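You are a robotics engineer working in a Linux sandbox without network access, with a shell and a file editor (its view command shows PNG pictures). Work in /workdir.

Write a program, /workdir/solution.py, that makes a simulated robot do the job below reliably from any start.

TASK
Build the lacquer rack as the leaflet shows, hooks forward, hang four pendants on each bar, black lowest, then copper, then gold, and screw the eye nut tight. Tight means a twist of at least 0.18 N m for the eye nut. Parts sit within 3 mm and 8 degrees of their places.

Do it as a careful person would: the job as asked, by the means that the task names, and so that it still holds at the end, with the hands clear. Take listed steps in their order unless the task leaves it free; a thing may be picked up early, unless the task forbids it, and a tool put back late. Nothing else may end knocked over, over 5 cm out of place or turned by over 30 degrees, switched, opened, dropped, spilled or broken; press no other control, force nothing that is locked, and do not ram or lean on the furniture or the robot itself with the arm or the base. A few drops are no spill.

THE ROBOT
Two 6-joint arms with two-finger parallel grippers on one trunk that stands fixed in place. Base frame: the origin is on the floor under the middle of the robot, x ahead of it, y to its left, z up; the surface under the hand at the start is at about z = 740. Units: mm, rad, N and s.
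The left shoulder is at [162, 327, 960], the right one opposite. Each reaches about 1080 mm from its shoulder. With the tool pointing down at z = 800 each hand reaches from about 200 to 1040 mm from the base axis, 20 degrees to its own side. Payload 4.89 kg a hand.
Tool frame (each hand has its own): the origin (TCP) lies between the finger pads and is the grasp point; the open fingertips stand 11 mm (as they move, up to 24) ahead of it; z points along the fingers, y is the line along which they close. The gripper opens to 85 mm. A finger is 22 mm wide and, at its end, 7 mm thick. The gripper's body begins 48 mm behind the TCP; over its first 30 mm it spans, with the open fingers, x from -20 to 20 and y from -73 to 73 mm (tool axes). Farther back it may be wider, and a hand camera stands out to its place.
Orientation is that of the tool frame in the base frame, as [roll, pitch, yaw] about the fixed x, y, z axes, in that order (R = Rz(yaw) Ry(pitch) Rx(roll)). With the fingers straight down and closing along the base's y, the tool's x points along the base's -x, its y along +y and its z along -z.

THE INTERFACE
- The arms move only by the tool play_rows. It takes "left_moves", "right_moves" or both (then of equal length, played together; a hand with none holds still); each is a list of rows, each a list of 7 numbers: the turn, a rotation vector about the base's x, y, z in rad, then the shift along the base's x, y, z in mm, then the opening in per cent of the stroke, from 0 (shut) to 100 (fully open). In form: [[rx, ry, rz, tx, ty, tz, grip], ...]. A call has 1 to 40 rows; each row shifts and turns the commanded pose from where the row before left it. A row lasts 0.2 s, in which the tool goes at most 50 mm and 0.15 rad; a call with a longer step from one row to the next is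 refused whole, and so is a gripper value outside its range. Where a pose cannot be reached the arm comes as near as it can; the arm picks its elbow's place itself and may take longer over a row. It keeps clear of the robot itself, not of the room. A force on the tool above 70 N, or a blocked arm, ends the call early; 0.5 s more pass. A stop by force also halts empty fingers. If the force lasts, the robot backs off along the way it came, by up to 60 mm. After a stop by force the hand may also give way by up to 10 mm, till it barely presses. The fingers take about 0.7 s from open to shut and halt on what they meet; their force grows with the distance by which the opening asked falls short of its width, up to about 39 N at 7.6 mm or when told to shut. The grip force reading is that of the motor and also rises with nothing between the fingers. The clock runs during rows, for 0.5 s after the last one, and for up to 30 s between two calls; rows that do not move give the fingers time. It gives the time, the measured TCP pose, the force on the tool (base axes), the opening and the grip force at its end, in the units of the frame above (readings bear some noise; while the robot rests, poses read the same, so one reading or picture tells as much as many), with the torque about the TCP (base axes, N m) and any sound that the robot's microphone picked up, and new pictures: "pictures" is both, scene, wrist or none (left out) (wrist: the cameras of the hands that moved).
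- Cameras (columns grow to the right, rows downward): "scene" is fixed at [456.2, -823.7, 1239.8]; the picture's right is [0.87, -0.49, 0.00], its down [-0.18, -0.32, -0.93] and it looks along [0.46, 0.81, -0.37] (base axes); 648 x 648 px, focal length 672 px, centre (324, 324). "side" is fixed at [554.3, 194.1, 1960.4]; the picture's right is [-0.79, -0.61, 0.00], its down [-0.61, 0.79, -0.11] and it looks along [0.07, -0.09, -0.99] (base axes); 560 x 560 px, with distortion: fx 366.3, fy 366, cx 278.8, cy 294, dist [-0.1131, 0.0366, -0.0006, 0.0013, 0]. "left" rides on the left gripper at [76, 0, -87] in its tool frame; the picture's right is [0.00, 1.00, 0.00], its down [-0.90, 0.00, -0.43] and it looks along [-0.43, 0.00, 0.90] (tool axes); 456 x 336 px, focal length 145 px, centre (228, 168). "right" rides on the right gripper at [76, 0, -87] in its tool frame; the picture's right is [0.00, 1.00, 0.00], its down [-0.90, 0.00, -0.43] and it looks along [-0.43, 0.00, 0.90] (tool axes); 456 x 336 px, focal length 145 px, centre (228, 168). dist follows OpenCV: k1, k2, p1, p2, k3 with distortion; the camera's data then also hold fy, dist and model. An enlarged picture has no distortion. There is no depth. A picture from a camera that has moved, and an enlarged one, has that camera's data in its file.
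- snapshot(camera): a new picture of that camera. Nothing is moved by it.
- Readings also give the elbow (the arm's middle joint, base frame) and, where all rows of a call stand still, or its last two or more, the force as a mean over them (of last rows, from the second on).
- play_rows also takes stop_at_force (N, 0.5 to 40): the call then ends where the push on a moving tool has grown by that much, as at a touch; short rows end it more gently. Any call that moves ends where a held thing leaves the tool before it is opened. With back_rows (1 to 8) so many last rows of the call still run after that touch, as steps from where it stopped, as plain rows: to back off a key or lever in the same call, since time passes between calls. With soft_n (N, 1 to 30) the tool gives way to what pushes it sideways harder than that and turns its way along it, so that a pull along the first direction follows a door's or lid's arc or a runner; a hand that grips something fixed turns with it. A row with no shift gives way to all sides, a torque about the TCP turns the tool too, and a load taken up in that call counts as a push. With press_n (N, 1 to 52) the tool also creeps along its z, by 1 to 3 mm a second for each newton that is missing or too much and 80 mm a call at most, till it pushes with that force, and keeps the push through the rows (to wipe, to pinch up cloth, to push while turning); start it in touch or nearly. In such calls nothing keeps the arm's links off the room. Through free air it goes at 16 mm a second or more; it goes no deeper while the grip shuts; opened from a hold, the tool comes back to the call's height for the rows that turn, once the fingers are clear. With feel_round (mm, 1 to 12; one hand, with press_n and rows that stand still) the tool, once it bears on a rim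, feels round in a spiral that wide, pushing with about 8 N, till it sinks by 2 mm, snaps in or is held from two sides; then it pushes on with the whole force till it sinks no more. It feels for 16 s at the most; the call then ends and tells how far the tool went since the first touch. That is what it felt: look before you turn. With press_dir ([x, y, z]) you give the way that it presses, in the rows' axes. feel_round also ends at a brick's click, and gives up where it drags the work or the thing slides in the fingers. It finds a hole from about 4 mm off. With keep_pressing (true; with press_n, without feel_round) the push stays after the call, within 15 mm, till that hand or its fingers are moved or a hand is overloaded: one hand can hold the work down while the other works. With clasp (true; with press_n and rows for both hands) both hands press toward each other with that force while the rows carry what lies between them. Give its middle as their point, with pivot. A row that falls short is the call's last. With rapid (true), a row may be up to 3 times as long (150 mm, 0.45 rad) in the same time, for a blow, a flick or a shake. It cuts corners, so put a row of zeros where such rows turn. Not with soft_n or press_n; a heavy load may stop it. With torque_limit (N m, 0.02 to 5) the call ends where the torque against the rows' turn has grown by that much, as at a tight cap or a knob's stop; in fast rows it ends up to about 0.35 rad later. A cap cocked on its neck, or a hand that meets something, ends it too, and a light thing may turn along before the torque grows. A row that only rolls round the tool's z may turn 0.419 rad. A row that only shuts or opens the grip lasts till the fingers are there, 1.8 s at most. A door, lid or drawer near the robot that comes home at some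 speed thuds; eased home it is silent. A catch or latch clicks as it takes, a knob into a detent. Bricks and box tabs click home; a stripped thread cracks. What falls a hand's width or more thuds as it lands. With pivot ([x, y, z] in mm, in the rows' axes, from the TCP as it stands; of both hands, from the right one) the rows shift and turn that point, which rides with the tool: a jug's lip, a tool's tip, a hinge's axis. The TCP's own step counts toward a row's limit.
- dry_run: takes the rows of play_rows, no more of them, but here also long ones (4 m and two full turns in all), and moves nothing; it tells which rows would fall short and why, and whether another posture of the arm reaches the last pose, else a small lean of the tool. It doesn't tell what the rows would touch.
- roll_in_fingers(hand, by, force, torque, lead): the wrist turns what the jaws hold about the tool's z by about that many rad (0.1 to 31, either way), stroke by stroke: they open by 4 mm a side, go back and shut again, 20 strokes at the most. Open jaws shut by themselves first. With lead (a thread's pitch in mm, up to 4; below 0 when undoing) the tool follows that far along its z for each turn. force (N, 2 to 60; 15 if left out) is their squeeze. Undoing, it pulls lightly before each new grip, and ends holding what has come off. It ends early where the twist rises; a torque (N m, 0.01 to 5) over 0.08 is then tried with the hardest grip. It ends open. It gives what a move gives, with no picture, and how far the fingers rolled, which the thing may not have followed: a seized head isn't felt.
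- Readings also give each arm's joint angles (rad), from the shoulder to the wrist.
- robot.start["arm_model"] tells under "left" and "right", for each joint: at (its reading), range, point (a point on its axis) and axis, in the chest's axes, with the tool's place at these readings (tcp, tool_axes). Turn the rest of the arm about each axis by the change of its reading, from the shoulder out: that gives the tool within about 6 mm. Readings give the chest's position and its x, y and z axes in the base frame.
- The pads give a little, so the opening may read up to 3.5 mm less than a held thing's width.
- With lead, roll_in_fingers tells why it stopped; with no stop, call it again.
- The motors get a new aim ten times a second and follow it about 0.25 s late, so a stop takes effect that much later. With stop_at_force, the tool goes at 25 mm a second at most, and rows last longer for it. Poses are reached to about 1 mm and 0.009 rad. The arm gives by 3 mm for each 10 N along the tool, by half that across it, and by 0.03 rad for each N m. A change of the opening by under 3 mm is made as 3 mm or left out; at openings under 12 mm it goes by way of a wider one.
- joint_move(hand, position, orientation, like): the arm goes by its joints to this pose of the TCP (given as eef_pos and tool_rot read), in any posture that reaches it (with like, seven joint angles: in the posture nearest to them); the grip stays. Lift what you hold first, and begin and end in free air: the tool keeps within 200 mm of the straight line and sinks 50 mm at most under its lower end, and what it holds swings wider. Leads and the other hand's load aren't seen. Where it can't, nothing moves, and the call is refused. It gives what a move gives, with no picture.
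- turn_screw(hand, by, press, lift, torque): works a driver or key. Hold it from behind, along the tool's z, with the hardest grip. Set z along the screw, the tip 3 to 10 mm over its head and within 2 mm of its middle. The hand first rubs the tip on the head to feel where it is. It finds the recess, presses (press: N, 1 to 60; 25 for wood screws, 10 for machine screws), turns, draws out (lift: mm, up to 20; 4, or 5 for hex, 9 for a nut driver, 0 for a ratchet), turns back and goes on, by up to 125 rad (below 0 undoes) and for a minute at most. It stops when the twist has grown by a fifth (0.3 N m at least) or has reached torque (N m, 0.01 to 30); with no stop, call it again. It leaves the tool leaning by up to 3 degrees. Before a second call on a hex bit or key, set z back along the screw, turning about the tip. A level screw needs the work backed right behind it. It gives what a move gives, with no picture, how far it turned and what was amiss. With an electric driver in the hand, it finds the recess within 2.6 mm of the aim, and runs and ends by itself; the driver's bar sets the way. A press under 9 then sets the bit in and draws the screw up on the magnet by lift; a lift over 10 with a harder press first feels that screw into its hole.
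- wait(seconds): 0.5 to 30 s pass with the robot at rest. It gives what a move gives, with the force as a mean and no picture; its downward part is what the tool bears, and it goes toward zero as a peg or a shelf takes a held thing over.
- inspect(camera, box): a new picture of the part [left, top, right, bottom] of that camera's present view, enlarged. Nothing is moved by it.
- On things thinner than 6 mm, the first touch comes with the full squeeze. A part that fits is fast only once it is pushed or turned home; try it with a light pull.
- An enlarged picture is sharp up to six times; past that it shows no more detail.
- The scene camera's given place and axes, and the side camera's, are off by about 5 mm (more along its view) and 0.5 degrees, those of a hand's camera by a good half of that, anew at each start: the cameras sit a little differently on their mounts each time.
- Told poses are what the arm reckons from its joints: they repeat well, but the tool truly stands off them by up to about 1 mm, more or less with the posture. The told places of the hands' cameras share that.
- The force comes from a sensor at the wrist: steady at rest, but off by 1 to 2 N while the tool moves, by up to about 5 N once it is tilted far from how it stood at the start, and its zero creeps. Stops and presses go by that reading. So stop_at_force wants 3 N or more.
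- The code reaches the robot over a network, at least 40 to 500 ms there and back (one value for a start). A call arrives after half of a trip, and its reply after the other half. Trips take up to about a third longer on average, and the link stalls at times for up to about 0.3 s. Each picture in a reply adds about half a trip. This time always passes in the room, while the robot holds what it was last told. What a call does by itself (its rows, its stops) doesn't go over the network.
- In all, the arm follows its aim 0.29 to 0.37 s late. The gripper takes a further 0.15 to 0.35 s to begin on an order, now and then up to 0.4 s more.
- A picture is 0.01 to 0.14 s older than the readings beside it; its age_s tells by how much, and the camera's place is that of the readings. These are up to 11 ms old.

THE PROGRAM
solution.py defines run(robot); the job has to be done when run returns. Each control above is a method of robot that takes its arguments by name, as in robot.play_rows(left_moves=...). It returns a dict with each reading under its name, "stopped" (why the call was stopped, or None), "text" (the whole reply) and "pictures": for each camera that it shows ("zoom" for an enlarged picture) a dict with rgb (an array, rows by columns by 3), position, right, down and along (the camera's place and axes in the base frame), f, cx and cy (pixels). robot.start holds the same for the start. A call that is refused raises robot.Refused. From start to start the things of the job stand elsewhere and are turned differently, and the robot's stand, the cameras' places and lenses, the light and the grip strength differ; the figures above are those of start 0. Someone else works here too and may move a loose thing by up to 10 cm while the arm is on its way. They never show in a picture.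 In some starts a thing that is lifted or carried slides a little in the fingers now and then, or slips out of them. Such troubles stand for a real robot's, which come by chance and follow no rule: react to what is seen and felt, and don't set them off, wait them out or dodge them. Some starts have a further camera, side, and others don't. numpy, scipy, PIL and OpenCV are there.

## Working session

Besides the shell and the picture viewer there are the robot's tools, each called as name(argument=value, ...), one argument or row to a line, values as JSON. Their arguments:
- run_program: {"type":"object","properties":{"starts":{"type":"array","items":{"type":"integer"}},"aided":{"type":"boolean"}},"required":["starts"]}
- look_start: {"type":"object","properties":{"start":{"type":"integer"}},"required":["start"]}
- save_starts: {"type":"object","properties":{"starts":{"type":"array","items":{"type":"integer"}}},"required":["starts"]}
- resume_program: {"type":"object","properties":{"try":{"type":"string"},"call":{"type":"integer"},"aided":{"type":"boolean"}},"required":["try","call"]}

Start 0 reads:
time: 0.0
left_eef_pos: [402.1, 596.6, 1025.0]
left_tool_rot: [3.141, -0.001, 3.14]
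left_contact_force: [0.0, 0.0, 0.0]
left_ft_torque: [0.0, 0.0, 0.0]
left_finger_gap: 85.1
left_gripper_force: 0.0
left_joint angles: [-0.831, -0.279, 0.0, 2.112, 1.831, 1.573, -0.833]
left_elbow: [-13.9, 329.0, 1369.0]
right_eef_pos: [503.2, -246.8, 1074.3]
right_tool_rot: [3.141, 0.0, -3.141]
right_contact_force: [0.0, 0.0, 0.0]
right_ft_torque: [0.0, 0.0, 0.0]
right_finger_gap: 85.1
right_gripper_force: 0.1
right_joint angles: [0.087, -0.07, 0.0, 1.813, 1.744, 1.571, 0.087]
right_elbow: [30.1, -415.9, 1384.0]
chest position: [-0.2, 0.1, 959.9]
chest axes: [[1.0, -0.0002, 0.0], [0.0002, 1.0, 0.0], [0.0, 0.0, 1.0]]
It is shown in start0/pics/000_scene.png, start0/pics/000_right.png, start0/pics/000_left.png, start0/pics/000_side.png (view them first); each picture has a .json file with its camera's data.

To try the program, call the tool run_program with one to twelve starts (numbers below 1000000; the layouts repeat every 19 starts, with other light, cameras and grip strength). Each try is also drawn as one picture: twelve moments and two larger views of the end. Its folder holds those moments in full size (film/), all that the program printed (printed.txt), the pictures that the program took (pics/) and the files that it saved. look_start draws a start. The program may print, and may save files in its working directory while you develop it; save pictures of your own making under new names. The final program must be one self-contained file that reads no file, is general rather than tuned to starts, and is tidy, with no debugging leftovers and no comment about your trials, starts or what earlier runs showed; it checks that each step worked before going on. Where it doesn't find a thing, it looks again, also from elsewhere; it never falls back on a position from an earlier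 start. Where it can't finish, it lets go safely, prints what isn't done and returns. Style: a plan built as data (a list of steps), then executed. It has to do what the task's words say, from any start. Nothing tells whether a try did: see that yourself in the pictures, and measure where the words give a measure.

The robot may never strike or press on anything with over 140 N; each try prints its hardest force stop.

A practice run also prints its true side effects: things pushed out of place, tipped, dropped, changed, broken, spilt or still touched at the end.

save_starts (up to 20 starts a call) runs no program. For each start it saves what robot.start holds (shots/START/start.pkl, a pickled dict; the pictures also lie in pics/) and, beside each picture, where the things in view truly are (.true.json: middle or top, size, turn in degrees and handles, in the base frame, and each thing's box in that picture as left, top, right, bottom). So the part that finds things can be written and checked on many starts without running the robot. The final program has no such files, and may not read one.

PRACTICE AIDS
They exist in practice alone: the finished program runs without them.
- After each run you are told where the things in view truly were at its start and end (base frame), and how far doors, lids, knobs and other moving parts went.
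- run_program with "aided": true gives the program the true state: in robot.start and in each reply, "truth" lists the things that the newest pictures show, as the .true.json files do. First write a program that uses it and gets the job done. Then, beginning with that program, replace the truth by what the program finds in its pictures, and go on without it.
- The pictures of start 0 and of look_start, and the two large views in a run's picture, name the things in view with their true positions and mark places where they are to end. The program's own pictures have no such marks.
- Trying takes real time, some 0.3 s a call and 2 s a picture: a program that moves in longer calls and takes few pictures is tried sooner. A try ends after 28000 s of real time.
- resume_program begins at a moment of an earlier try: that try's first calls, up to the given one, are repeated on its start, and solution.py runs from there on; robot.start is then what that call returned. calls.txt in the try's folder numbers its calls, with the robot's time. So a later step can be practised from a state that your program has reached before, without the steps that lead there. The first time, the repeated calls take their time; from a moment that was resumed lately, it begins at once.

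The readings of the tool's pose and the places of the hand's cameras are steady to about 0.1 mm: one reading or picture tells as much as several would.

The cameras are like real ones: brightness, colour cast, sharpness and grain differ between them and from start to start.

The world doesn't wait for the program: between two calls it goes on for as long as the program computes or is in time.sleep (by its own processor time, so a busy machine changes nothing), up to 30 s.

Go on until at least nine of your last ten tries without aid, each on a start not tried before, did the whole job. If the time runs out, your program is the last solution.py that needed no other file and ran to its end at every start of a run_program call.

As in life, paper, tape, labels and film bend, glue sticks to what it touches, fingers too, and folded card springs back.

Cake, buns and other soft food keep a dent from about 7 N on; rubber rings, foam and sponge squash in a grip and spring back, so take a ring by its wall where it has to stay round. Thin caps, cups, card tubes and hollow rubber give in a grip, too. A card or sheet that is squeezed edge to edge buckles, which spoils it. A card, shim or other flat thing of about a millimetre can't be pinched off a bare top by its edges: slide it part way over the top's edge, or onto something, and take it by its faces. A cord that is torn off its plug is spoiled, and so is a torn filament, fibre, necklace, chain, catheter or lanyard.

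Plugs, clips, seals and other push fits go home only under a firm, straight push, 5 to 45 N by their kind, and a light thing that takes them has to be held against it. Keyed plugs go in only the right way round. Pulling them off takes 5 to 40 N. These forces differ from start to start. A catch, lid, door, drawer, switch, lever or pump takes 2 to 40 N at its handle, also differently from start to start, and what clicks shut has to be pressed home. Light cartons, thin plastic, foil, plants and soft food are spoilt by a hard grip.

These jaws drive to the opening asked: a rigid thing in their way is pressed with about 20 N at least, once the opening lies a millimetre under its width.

```bash
cd /workdir; ls -laR . | head -60; nproc; free -g; python3 -V; pip list 2>/dev/null | head -60
```

```text
.:
total 16
drwxr-xr-x  4 agent agent 4096 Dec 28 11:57 .
drwxr-xr-x 22 root  root  4096 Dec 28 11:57 ..
drwxr-xr-x  2 agent agent 4096 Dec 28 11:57 pics
drwxr-xr-x  3 agent agent 4096 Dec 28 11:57 start0

./pics:
total 8
drwxr-xr-x 2 agent agent 4096 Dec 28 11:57 .
drwxr-xr-x 4 agent agent 4096 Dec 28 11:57 ..

./start0:
total 12
drwxr-xr-x 3 agent agent 4096 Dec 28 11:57 .
drwxr-xr-x 4 agent agent 4096 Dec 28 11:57 ..
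drwxr-xr-x 2 agent agent 4096 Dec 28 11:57 pics

./start0/pics:
total 1476
drwxr-xr-x 2 agent agent   4096 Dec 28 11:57 .
drwxr-xr-x 3 agent agent   4096 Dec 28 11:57 ..
-rw-r--r-- 1 agent agent    193 Jan  1  1970 000_left.json
-rw-r--r-- 1 agent agent 213946 Jan  1  1970 000_left.png
-rw-r--r-- 1 agent agent    193 Jan  1  1970 000_right.json
-rw-r--r-- 1 agent agent 215995 Jan  1  1970 000_right.png
-rw-r--r-- 1 agent agent    195 Jan  1  1970 000_scene.json
-rw-r--r-- 1 agent agent 569521 Jan  1  1970 000_scene.png
-rw-r--r-- 1 agent agent    275 Jan  1  1970 000_side.json
-rw-r--r-- 1 agent agent 477645 Jan  1  1970 000_side.png
2
               total        used        free      shared  buff/cache   available
Mem:               3           0           3           0           0           3
Swap:              0           0           0
Python 3.13.15
```

View /workdir/start0/pics/000_scene.png

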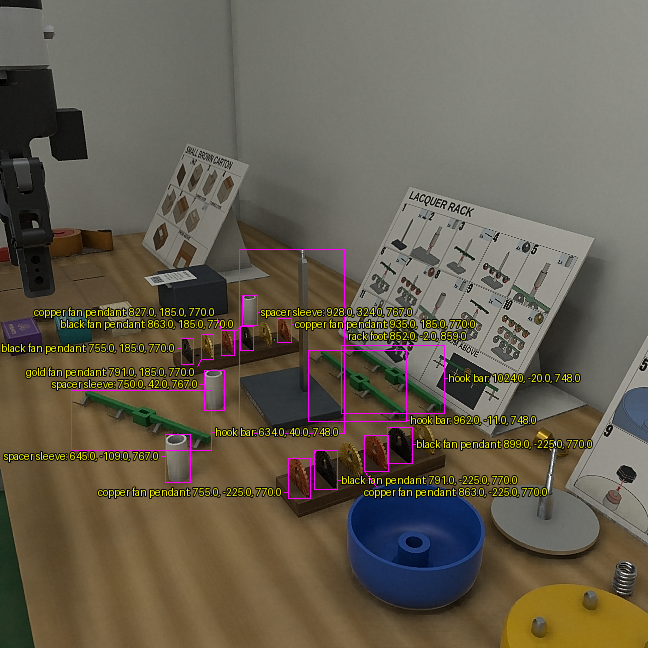

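View /workdir/start0/pics/000_side.png

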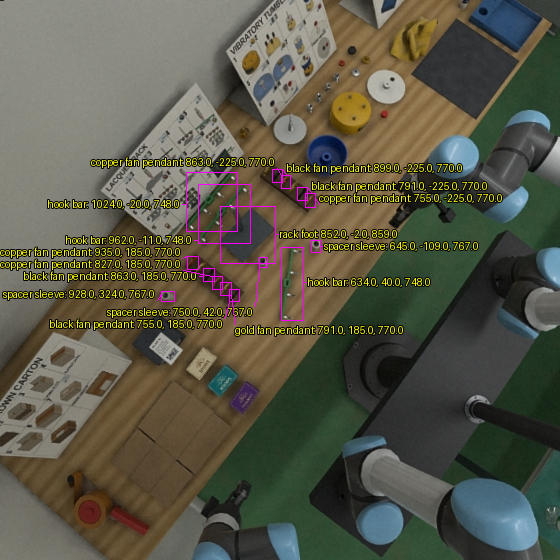

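View /workdir/start0/pics/000_right.png

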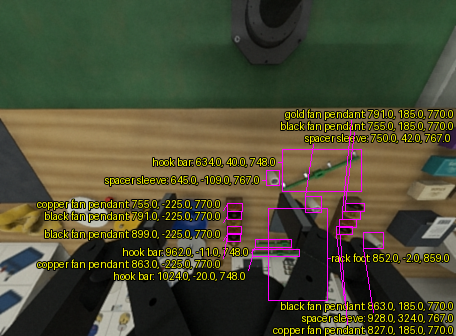

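View /workdir/start0/pics/000_left.png

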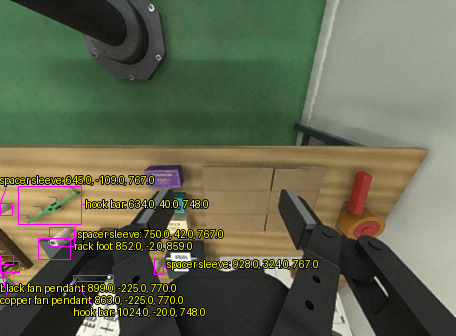

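save_starts(
  starts=[0,1,2,3,4,5,6,7,8,9,10,11,12,13,14,15,16,17,18],
)

```text
shots/0: start.pkl, pics/000_scene.true.json, pics/000_right.true.json, pics/000_left.true.json, pics/000_side.true.json
shots/1: start.pkl, pics/000_scene.true.json, pics/000_right.true.json, pics/000_left.true.json, pics/000_side.true.json
shots/2: start.pkl, pics/000_scene.true.json, pics/000_right.true.json, pics/000_left.true.json, pics/000_side.true.json
shots/3: start.pkl, pics/000_scene.true.json, pics/000_right.true.json, pics/000_left.true.json, pics/000_side.true.json
shots/4: start.pkl, pics/000_scene.true.json, pics/000_right.true.json, pics/000_left.true.json, pics/000_side.true.json
shots/5: start.pkl, pics/000_scene.true.json, pics/000_right.true.json, pics/000_left.true.json, pics/000_side.true.json
shots/6: start.pkl, pics/000_scene.true.json, pics/000_right.true.json, pics/000_left.true.json, pics/000_side.true.json
shots/7: start.pkl, pics/000_scene.true.json, pics/000_right.true.json, pics/000_left.true.json, pics/000_side.true.json
shots/8: start.pkl, pics/000_scene.true.json, pics/000_right.true.json, pics/000_left.true.json, pics/000_side.true.json
shots/9: start.pkl, pics/000_scene.true.json, pics/000_right.true.json, pics/000_left.true.json, pics/000_side.true.json
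shots/10: start.pkl, pics/000_scene.true.json, pics/000_right.true.json, pics/000_left.true.json, pics/000_side.true.json
shots/11: start.pkl, pics/000_scene.true.json, pics/000_right.true.json, pics/000_left.true.json, pics/000_side.true.json
shots/12: start.pkl, pics/000_scene.true.json, pics/000_right.true.json, pics/000_left.true.json, pics/000_side.true.json
shots/13: start.pkl, pics/000_scene.true.json, pics/000_right.true.json, pics/000_left.true.json, pics/000_side.true.json
shots/14: start.pkl, pics/000_scene.true.json, pics/000_right.true.json, pics/000_left.true.json, pics/000_side.true.json
shots/15: start.pkl, pics/000_scene.true.json, pics/000_right.true.json, pics/000_left.true.json, pics/000_side.true.json
shots/16: start.pkl, pics/000_scene.true.json, pics/000_right.true.json, pics/000_left.true.json, pics/000_side.true.json
shots/17: start.pkl, pics/000_scene.true.json, pics/000_right.true.json, pics/000_left.true.json, pics/000_side.true.json
shots/18: start.pkl, pics/000_scene.true.json, pics/000_right.true.json, pics/000_left.true.json, pics/000_side.true.json
```

```bash
cd /workdir; cat start0/pics/*.json; python3 -c "
import numpy, scipy, cv2, PIL; print(numpy.__version__, scipy.__version__, cv2.__version__, PIL.__version__)
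import importlib
for m in ['matplotlib','skimage','sklearn','torch','numba','mujoco']:
    try:
        importlib.import_module(m); print(m,'ok')
    except Exception as e: print(m,'no')
"; which gcc g++ cc
```

```text
{"position": [326.6, 596.5, 1112.4], "right": [0.0019, 1.0, 0.0012], "down": [0.9044, -0.0022, 0.4267], "along": [0.4267, 0.0003, -0.9044], "f": 145.2, "cx": 228.0, "cy": 168.0, "age_s": 0.033}{"position": [427.4, -246.7, 1161.5], "right": [0.0011, 1.0, 0.0008], "down": [0.9034, -0.0014, 0.4288], "along": [0.4288, 0.0003, -0.9034], "f": 145.2, "cx": 228.0, "cy": 168.0, "age_s": 0.03}{"position": [456.2, -823.7, 1239.8], "right": [0.8717, -0.49, 0.0], "down": [-0.1808, -0.3217, -0.9294], "along": [0.4554, 0.8102, -0.3691], "f": 672.2, "cx": 324.0, "cy": 324.0, "age_s": 0.052}{"position": [554.3, 194.1, 1960.4], "right": [-0.7916, -0.611, 0.0], "down": [-0.6073, 0.7867, -0.1109], "along": [0.0677, -0.0878, -0.9938], "f": 366.3, "cx": 278.8, "cy": 294.0, "fy": 366.0, "dist": [-0.1131, 0.0366, -0.0006, 0.0013, 0], "model": "radial", "age_s": 0.085}2.3.5 1.16.1 4.12.0 12.3.0
matplotlib no
skimage no
sklearn no
torch no
numba no
mujoco okwhich: no gcc in (/usr/local/sbin:/usr/local/bin:/usr/sbin:/usr/bin:/sbin:/bin)
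which: no g++ in (/usr/local/sbin:/usr/local/bin:/usr/sbin:/usr/bin:/sbin:/bin)
which: no cc in (/usr/local/sbin:/usr/local/bin:/usr/sbin:/usr/bin:/sbin:/bin)
```

```bash
cd /workdir; ls -R shots/0; python3 -c "
import json
for c in ['scene','side']:
    d=json.load(open(f'shots/0/pics/000_{c}.true.json'))
    print(c, type(d))
    for t in (d if isinstance(d,list) else d.items()): print(t)
"; python3 -c "
import pickle
s=pickle.load(open('shots/0/start.pkl','rb'))
for k,v in s.items():
    if k=='pictures':
        for c,p in v.items(): print(c,{a:(b.shape if a=='rgb' else b) for a,b in p.items()})
    else: print(k,v)
"
```

```text
shots/0:
pics
start.pkl

shots/0/pics:
000_left.json
000_left.png
000_left.true.json
000_right.json
000_right.png
000_right.true.json
000_scene.json
000_scene.png
000_scene.true.json
000_side.json
000_side.png
000_side.true.json
scene <class 'dict'>
('time_s', 0.0)
('things', [{'name': 'rack foot', 'centre': [852.0, -2.0, 859.0], 'size': [160.0, 110.0, 238.0], 'yaw': -95.0, 'tilt': 0, 'foot_top_z': [740.0, 978.0], 'box': [239, 249, 344, 433]}, {'name': 'spacer sleeve', 'centre': [750.0, 42.0, 767.0], 'size': [26.0, 26.0, 54.0], 'yaw': -110.0, 'tilt': 0, 'foot_top_z': [740.0, 794.0], 'box': [204, 370, 224, 410]}, {'name': 'hook bar', 'centre': [634.0, 40.0, 748.0], 'size': [245.0, 45.0, 16.0], 'yaw': -61.0, 'tilt': 0, 'foot_top_z': [740.0, 756.0], 'box': [71, 390, 211, 450]}, {'name': 'black fan pendant', 'centre': [755.0, 185.0, 770.0], 'size': [50.0, 3.0, 49.0], 'yaw': -90.0, 'tilt': 0, 'foot_top_z': [746.0, 795.0], 'box': [181, 338, 193, 364]}, {'name': 'black fan pendant', 'centre': [791.0, -225.0, 770.0], 'size': [50.0, 3.0, 49.0], 'yaw': -90.0, 'tilt': 0, 'foot_top_z': [746.0, 795.0], 'box': [314, 450, 337, 489]}, {'name': 'black fan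 pendant', 'centre': [863.0, 185.0, 770.0], 'size': [50.0, 3.0, 49.0], 'yaw': -90.0, 'tilt': 0, 'foot_top_z': [746.0, 795.0], 'box': [240, 326, 253, 350]}, {'name': 'black fan pendant', 'centre': [899.0, -225.0, 770.0], 'size': [50.0, 3.0, 49.0], 'yaw': -90.0, 'tilt': 0, 'foot_top_z': [746.0, 795.0], 'box': [387, 427, 412, 463]}, {'name': 'spacer sleeve', 'centre': [928.0, 324.0, 767.0], 'size': [26.0, 26.0, 54.0], 'yaw': -149.0, 'tilt': 0, 'foot_top_z': [740.0, 794.0], 'box': [242, 295, 257, 325]}, {'name': 'hook bar', 'centre': [962.0, -11.0, 748.0], 'size': [245.0, 45.0, 16.0], 'yaw': -90.0, 'tilt': 0, 'foot_top_z': [740.0, 756.0], 'box': [308, 350, 406, 421]}, {'name': 'copper fan pendant', 'centre': [755.0, -225.0, 770.0], 'size': [50.0, 3.0, 49.0], 'yaw': -90.0, 'tilt': 0, 'foot_top_z': [746.0, 795.0], 'box': [288, 458, 310, 498]}, {'name': 'copper fan pendant', 'centre': [827.0, 185.0, 770.0], 'size': [50.0, 3.0, 49.0], 'yaw': -90.0, 'tilt': 0, 'foot_top_z': [746.0, 795.0], 'box': [221, 330, 234, 355]}, {'name': 'copper fan pendant', 'centre': [863.0, -225.0, 770.0], 'size': [50.0, 3.0, 49.0], 'yaw': -90.0, 'tilt': 0, 'foot_top_z': [746.0, 795.0], 'box': [364, 435, 388, 471]}, {'name': 'copper fan pendant', 'centre': [935.0, 185.0, 770.0], 'size': [50.0, 3.0, 49.0], 'yaw': -90.0, 'tilt': 0, 'foot_top_z': [746.0, 795.0], 'box': [277, 318, 291, 342]}, {'name': 'spacer sleeve', 'centre': [645.0, -109.0, 767.0], 'size': [26.0, 26.0, 54.0], 'yaw': -8.0, 'tilt': 0, 'foot_top_z': [740.0, 794.0], 'box': [165, 434, 190, 482]}, {'name': 'hook bar', 'centre': [1024.0, -20.0, 748.0], 'size': [245.0, 45.0, 16.0], 'yaw': -90.0, 'tilt': 0, 'foot_top_z': [740.0, 756.0], 'box': [341, 345, 444, 413]}, {'name': 'gold fan pendant', 'centre': [791.0, 185.0, 770.0], 'size': [50.0, 3.0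, 49.0], 'yaw': -90.0, 'tilt': 0, 'foot_top_z': [746.0, 795.0], 'box': [201, 334, 213, 359]}])
side <class 'dict'>
('time_s', 0.0)
('things', [{'name': 'rack foot', 'centre': [852.0, -2.0, 859.0], 'size': [160.0, 110.0, 238.0], 'yaw': -95.0, 'tilt': 0, 'foot_top_z': [740.0, 978.0], 'box': [220, 206, 275, 263]}, {'name': 'spacer sleeve', 'centre': [750.0, 42.0, 767.0], 'size': [26.0, 26.0, 54.0], 'yaw': -110.0, 'tilt': 0, 'foot_top_z': [740.0, 794.0], 'box': [259, 257, 267, 267]}, {'name': 'hook bar', 'centre': [634.0, 40.0, 748.0], 'size': [245.0, 45.0, 16.0], 'yaw': -61.0, 'tilt': 0, 'foot_top_z': [740.0, 756.0], 'box': [281, 247, 303, 320]}, {'name': 'black fan pendant', 'centre': [755.0, 185.0, 770.0], 'size': [50.0, 3.0, 49.0], 'yaw': -90.0, 'tilt': 0, 'foot_top_z': [746.0, 795.0], 'box': [229, 289, 239, 301]}, {'name': 'black fan pendant', 'centre': [791.0, -225.0, 770.0], 'size': [50.0, 3.0, 49.0], 'yaw': -90.0, 'tilt': 0, 'foot_top_z': [746.0, 795.0], 'box': [297, 187, 307, 200]}, {'name': 'black fan pendant', 'centre': [863.0, 185.0, 770.0], 'size': [50.0, 3.0, 49.0], 'yaw': -90.0, 'tilt': 0, 'foot_top_z': [746.0, 795.0], 'box': [203, 268, 214, 281]}, {'name': 'black fan pendant', 'centre': [899.0, -225.0, 770.0], 'size': [50.0, 3.0, 49.0], 'yaw': -90.0, 'tilt': 0, 'foot_top_z': [746.0, 795.0], 'box': [272, 169, 282, 182]}, {'name': 'spacer sleeve', 'centre': [928.0, 324.0, 767.0], 'size': [26.0, 26.0, 54.0], 'yaw': -149.0, 'tilt': 0, 'foot_top_z': [740.0, 794.0], 'box': [161, 291, 174, 301]}, {'name': 'hook bar', 'centre': [962.0, -11.0, 748.0], 'size': [245.0, 45.0, 16.0], 'yaw': -90.0, 'tilt': 0, 'foot_top_z': [740.0, 756.0], 'box': [198, 184, 250, 243]}, {'name': 'copper fan pendant', 'centre': [755.0, -225.0, 770.0], 'size': [50.0, 3.0, 49.0], 'yaw': -90.0,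 'tilt': 0, 'foot_top_z': [746.0, 795.0], 'box': [305, 193, 315, 207]}, {'name': 'copper fan pendant', 'centre': [827.0, 185.0, 770.0], 'size': [50.0, 3.0, 49.0], 'yaw': -90.0, 'tilt': 0, 'foot_top_z': [746.0, 795.0], 'box': [212, 276, 222, 289]}, {'name': 'copper fan pendant', 'centre': [863.0, -225.0, 770.0], 'size': [50.0, 3.0, 49.0], 'yaw': -90.0, 'tilt': 0, 'foot_top_z': [746.0, 795.0], 'box': [281, 175, 290, 188]}, {'name': 'copper fan pendant', 'centre': [935.0, 185.0, 770.0], 'size': [50.0, 3.0, 49.0], 'yaw': -90.0, 'tilt': 0, 'foot_top_z': [746.0, 795.0], 'box': [187, 256, 198, 269]}, {'name': 'spacer sleeve', 'centre': [645.0, -109.0, 767.0], 'size': [26.0, 26.0, 54.0], 'yaw': -8.0, 'tilt': 0, 'foot_top_z': [740.0, 794.0], 'box': [311, 240, 320, 252]}, {'name': 'hook bar', 'centre': [1024.0, -20.0, 748.0], 'size': [245.0, 45.0, 16.0], 'yaw': -90.0, 'tilt': 0, 'foot_top_z': [740.0, 756.0], 'box': [186, 172, 237, 231]}, {'name': 'gold fan pendant', 'centre': [791.0, 185.0, 770.0], 'size': [50.0, 3.0, 49.0], 'yaw': -90.0, 'tilt': 0, 'foot_top_z': [746.0, 795.0], 'box': [220, 282, 231, 295]}])
stopped None
text time: 0.0
left_eef_pos: [402.1, 596.6, 1025.0]
left_tool_rot: [3.141, -0.001, 3.14]
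left_contact_force: [0.0, 0.0, 0.0]
left_ft_torque: [0.0, 0.0, 0.0]
left_finger_gap: 85.1
left_gripper_force: 0.0
left_joint angles: [-0.831, -0.279, 0.0, 2.112, 1.831, 1.573, -0.833]
left_elbow: [-13.9, 329.0, 1369.0]
right_eef_pos: [503.2, -246.8, 1074.3]
right_tool_rot: [3.141, 0.0, -3.141]
right_contact_force: [0.0, 0.0, 0.0]
right_ft_torque: [0.0, 0.0, 0.0]
right_finger_gap: 85.1
right_gripper_force: 0.1
right_joint angles: [0.087, -0.07, 0.0, 1.813, 1.744, 1.571, 0.087]
right_elbow: [30.1, -415.9, 1384.0]
chest position: [-0.2, 0.1, 959.9]
chest axes: [[1.0, -0.0002, 0.0], [0.0002, 1.0, 0.0], [0.0, 0.0, 1.0]]
time 0.0
left_eef_pos [402.1, 596.6, 1025.0]
left_tool_rot [3.141, -0.001, 3.14]
left_contact_force [0.0, 0.0, 0.0]
left_ft_torque [0.0, 0.0, 0.0]
left_finger_gap 85.1
left_gripper_force 0.0
left_joint angles [-0.831, -0.279, 0.0, 2.112, 1.831, 1.573, -0.833]
left_elbow [-13.9, 329.0, 1369.0]
right_eef_pos [503.2, -246.8, 1074.3]
right_tool_rot [3.141, 0.0, -3.141]
right_contact_force [0.0, 0.0, 0.0]
right_ft_torque [0.0, 0.0, 0.0]
right_finger_gap 85.1
right_gripper_force 0.1
right_joint angles [0.087, -0.07, 0.0, 1.813, 1.744, 1.571, 0.087]
right_elbow [30.1, -415.9, 1384.0]
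chest position [-0.2, 0.1, 959.9]
chest axes [[1.0, -0.0002, 0.0], [0.0002, 1.0, 0.0], [0.0, 0.0, 1.0]]
scene {'position': array([ 456.2, -823.7, 1239.8]), 'right': array([ 0.8717, -0.49  ,  0.    ]), 'down': array([-0.1808, -0.3217, -0.9294]), 'along': array([ 0.4554,  0.8102, -0.3691]), 'f': 672.2, 'cx': 324.0, 'cy': 324.0, 'age_s': 0.052, 'rgb': (648, 648, 3)}
right {'position': array([ 427.4, -246.7, 1161.5]), 'right': array([1.1e-03, 1.0e+00, 8.0e-04]), 'down': array([ 0.9034, -0.0014,  0.4288]), 'along': array([ 4.288e-01,  3.000e-04, -9.034e-01]), 'f': 145.2, 'cx': 228.0, 'cy': 168.0, 'age_s': 0.03, 'rgb': (336, 456, 3)}
left {'position': array([ 326.6,  596.5, 1112.4]), 'right': array([0.0019, 1.    , 0.0012]), 'down': array([ 0.9044, -0.0022,  0.4267]), 'along': array([ 4.267e-01,  3.000e-04, -9.044e-01]), 'f': 145.2, 'cx': 228.0, 'cy': 168.0, 'age_s': 0.033, 'rgb': (336, 456, 3)}
side {'position': array([ 554.3,  194.1, 1960.4]), 'right': array([-0.7916, -0.611 ,  0.    ]), 'down': array([-0.6073,  0.7867, -0.1109]), 'along': array([ 0.0677, -0.0878, -0.9938]), 'f': 366.3, 'cx': 278.8, 'cy': 294.0, 'fy': 366.0, 'dist': array([-0.1131,  0.0366, -0.0006,  0.0013,  0.    ]), 'model': 'radial', 'age_s': 0.085, 'rgb': (560, 560, 3)}
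arm_model {'left': {'at': [-0.83043, -0.2796, 0.0, 2.11185, 1.8312, 1.57324, -0.83165], 'range': [[-2.96706, 2.96706], [-1.65806, 1.95477], [0.0, 0.0], [0.03491, 2.86234], [-1.15192, 4.76475], [-2.96706, 2.96706], [-3.05433, 3.05433]], 'point': [[60.0, 420.0, 0.0], [161.9, 326.9, 0.0], [161.9, 326.9, 0.0], [-13.9, 328.7, 408.5], [241.5, 608.2, 307.1], [335.3, 522.6, 307.1], [402.5, 596.5, 207.0]], 'axis': [[0.0, 0.0, -1.0], [-0.7382, 0.6746, 0.0], [0.0, 0.0, 0.0], [-0.7382, 0.6746, 0.0], [0.7382, -0.6746, 0.0], [0.6746, 0.7382, -0.0012], [0.0026, -0.0008, 1.0]], 'slides': [False, False, False, False, False, False, False], 'tcp': [402.1, 596.6, 65.0], 'tool_axes': [[-1.0, 0.0013, 0.0026], [0.0013, 1.0, 0.0008], [-0.0026, 0.0008, -1.0]]}, 'right': {'at': [0.08709, -0.06912, 0.0, 1.81322, 1.74376, 1.57045, 0.08779], 'range': [[-2.96706, 2.96706], [-1.65806, 1.95477], [0.0, 0.0], [0.03491, 2.86234], [-1.15192, 4.76475], [-2.96706, 2.96706], [-3.05433, 3.05433]], 'point': [[60.0, -420.0, 0.0], [48.0, -282.5, 0.0], [48.0, -282.5, 0.0], [30.2, -415.6, 424.0], [414.8, -382.0, 356.4], [403.8, -255.5, 356.4], [503.4, -246.7, 256.4]], 'axis': [[0.0, 0.0, 1.0], [-0.087, 0.9962, 0.0], [0.0, 0.0, 0.0], [-0.087, 0.9962, 0.0], [0.087, -0.9962, 0.0], [-0.9962, -0.087, 0.0004], [-0.0004, 0.0003, -1.0]], 'slides': [False, False, False, False, False, False, False], 'tcp': [503.3, -246.7, 114.3], 'tool_axes': [[-1.0, 0.0006, 0.0004], [0.0006, 1.0, 0.0003], [-0.0004, 0.0003, -1.0]]}}
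```

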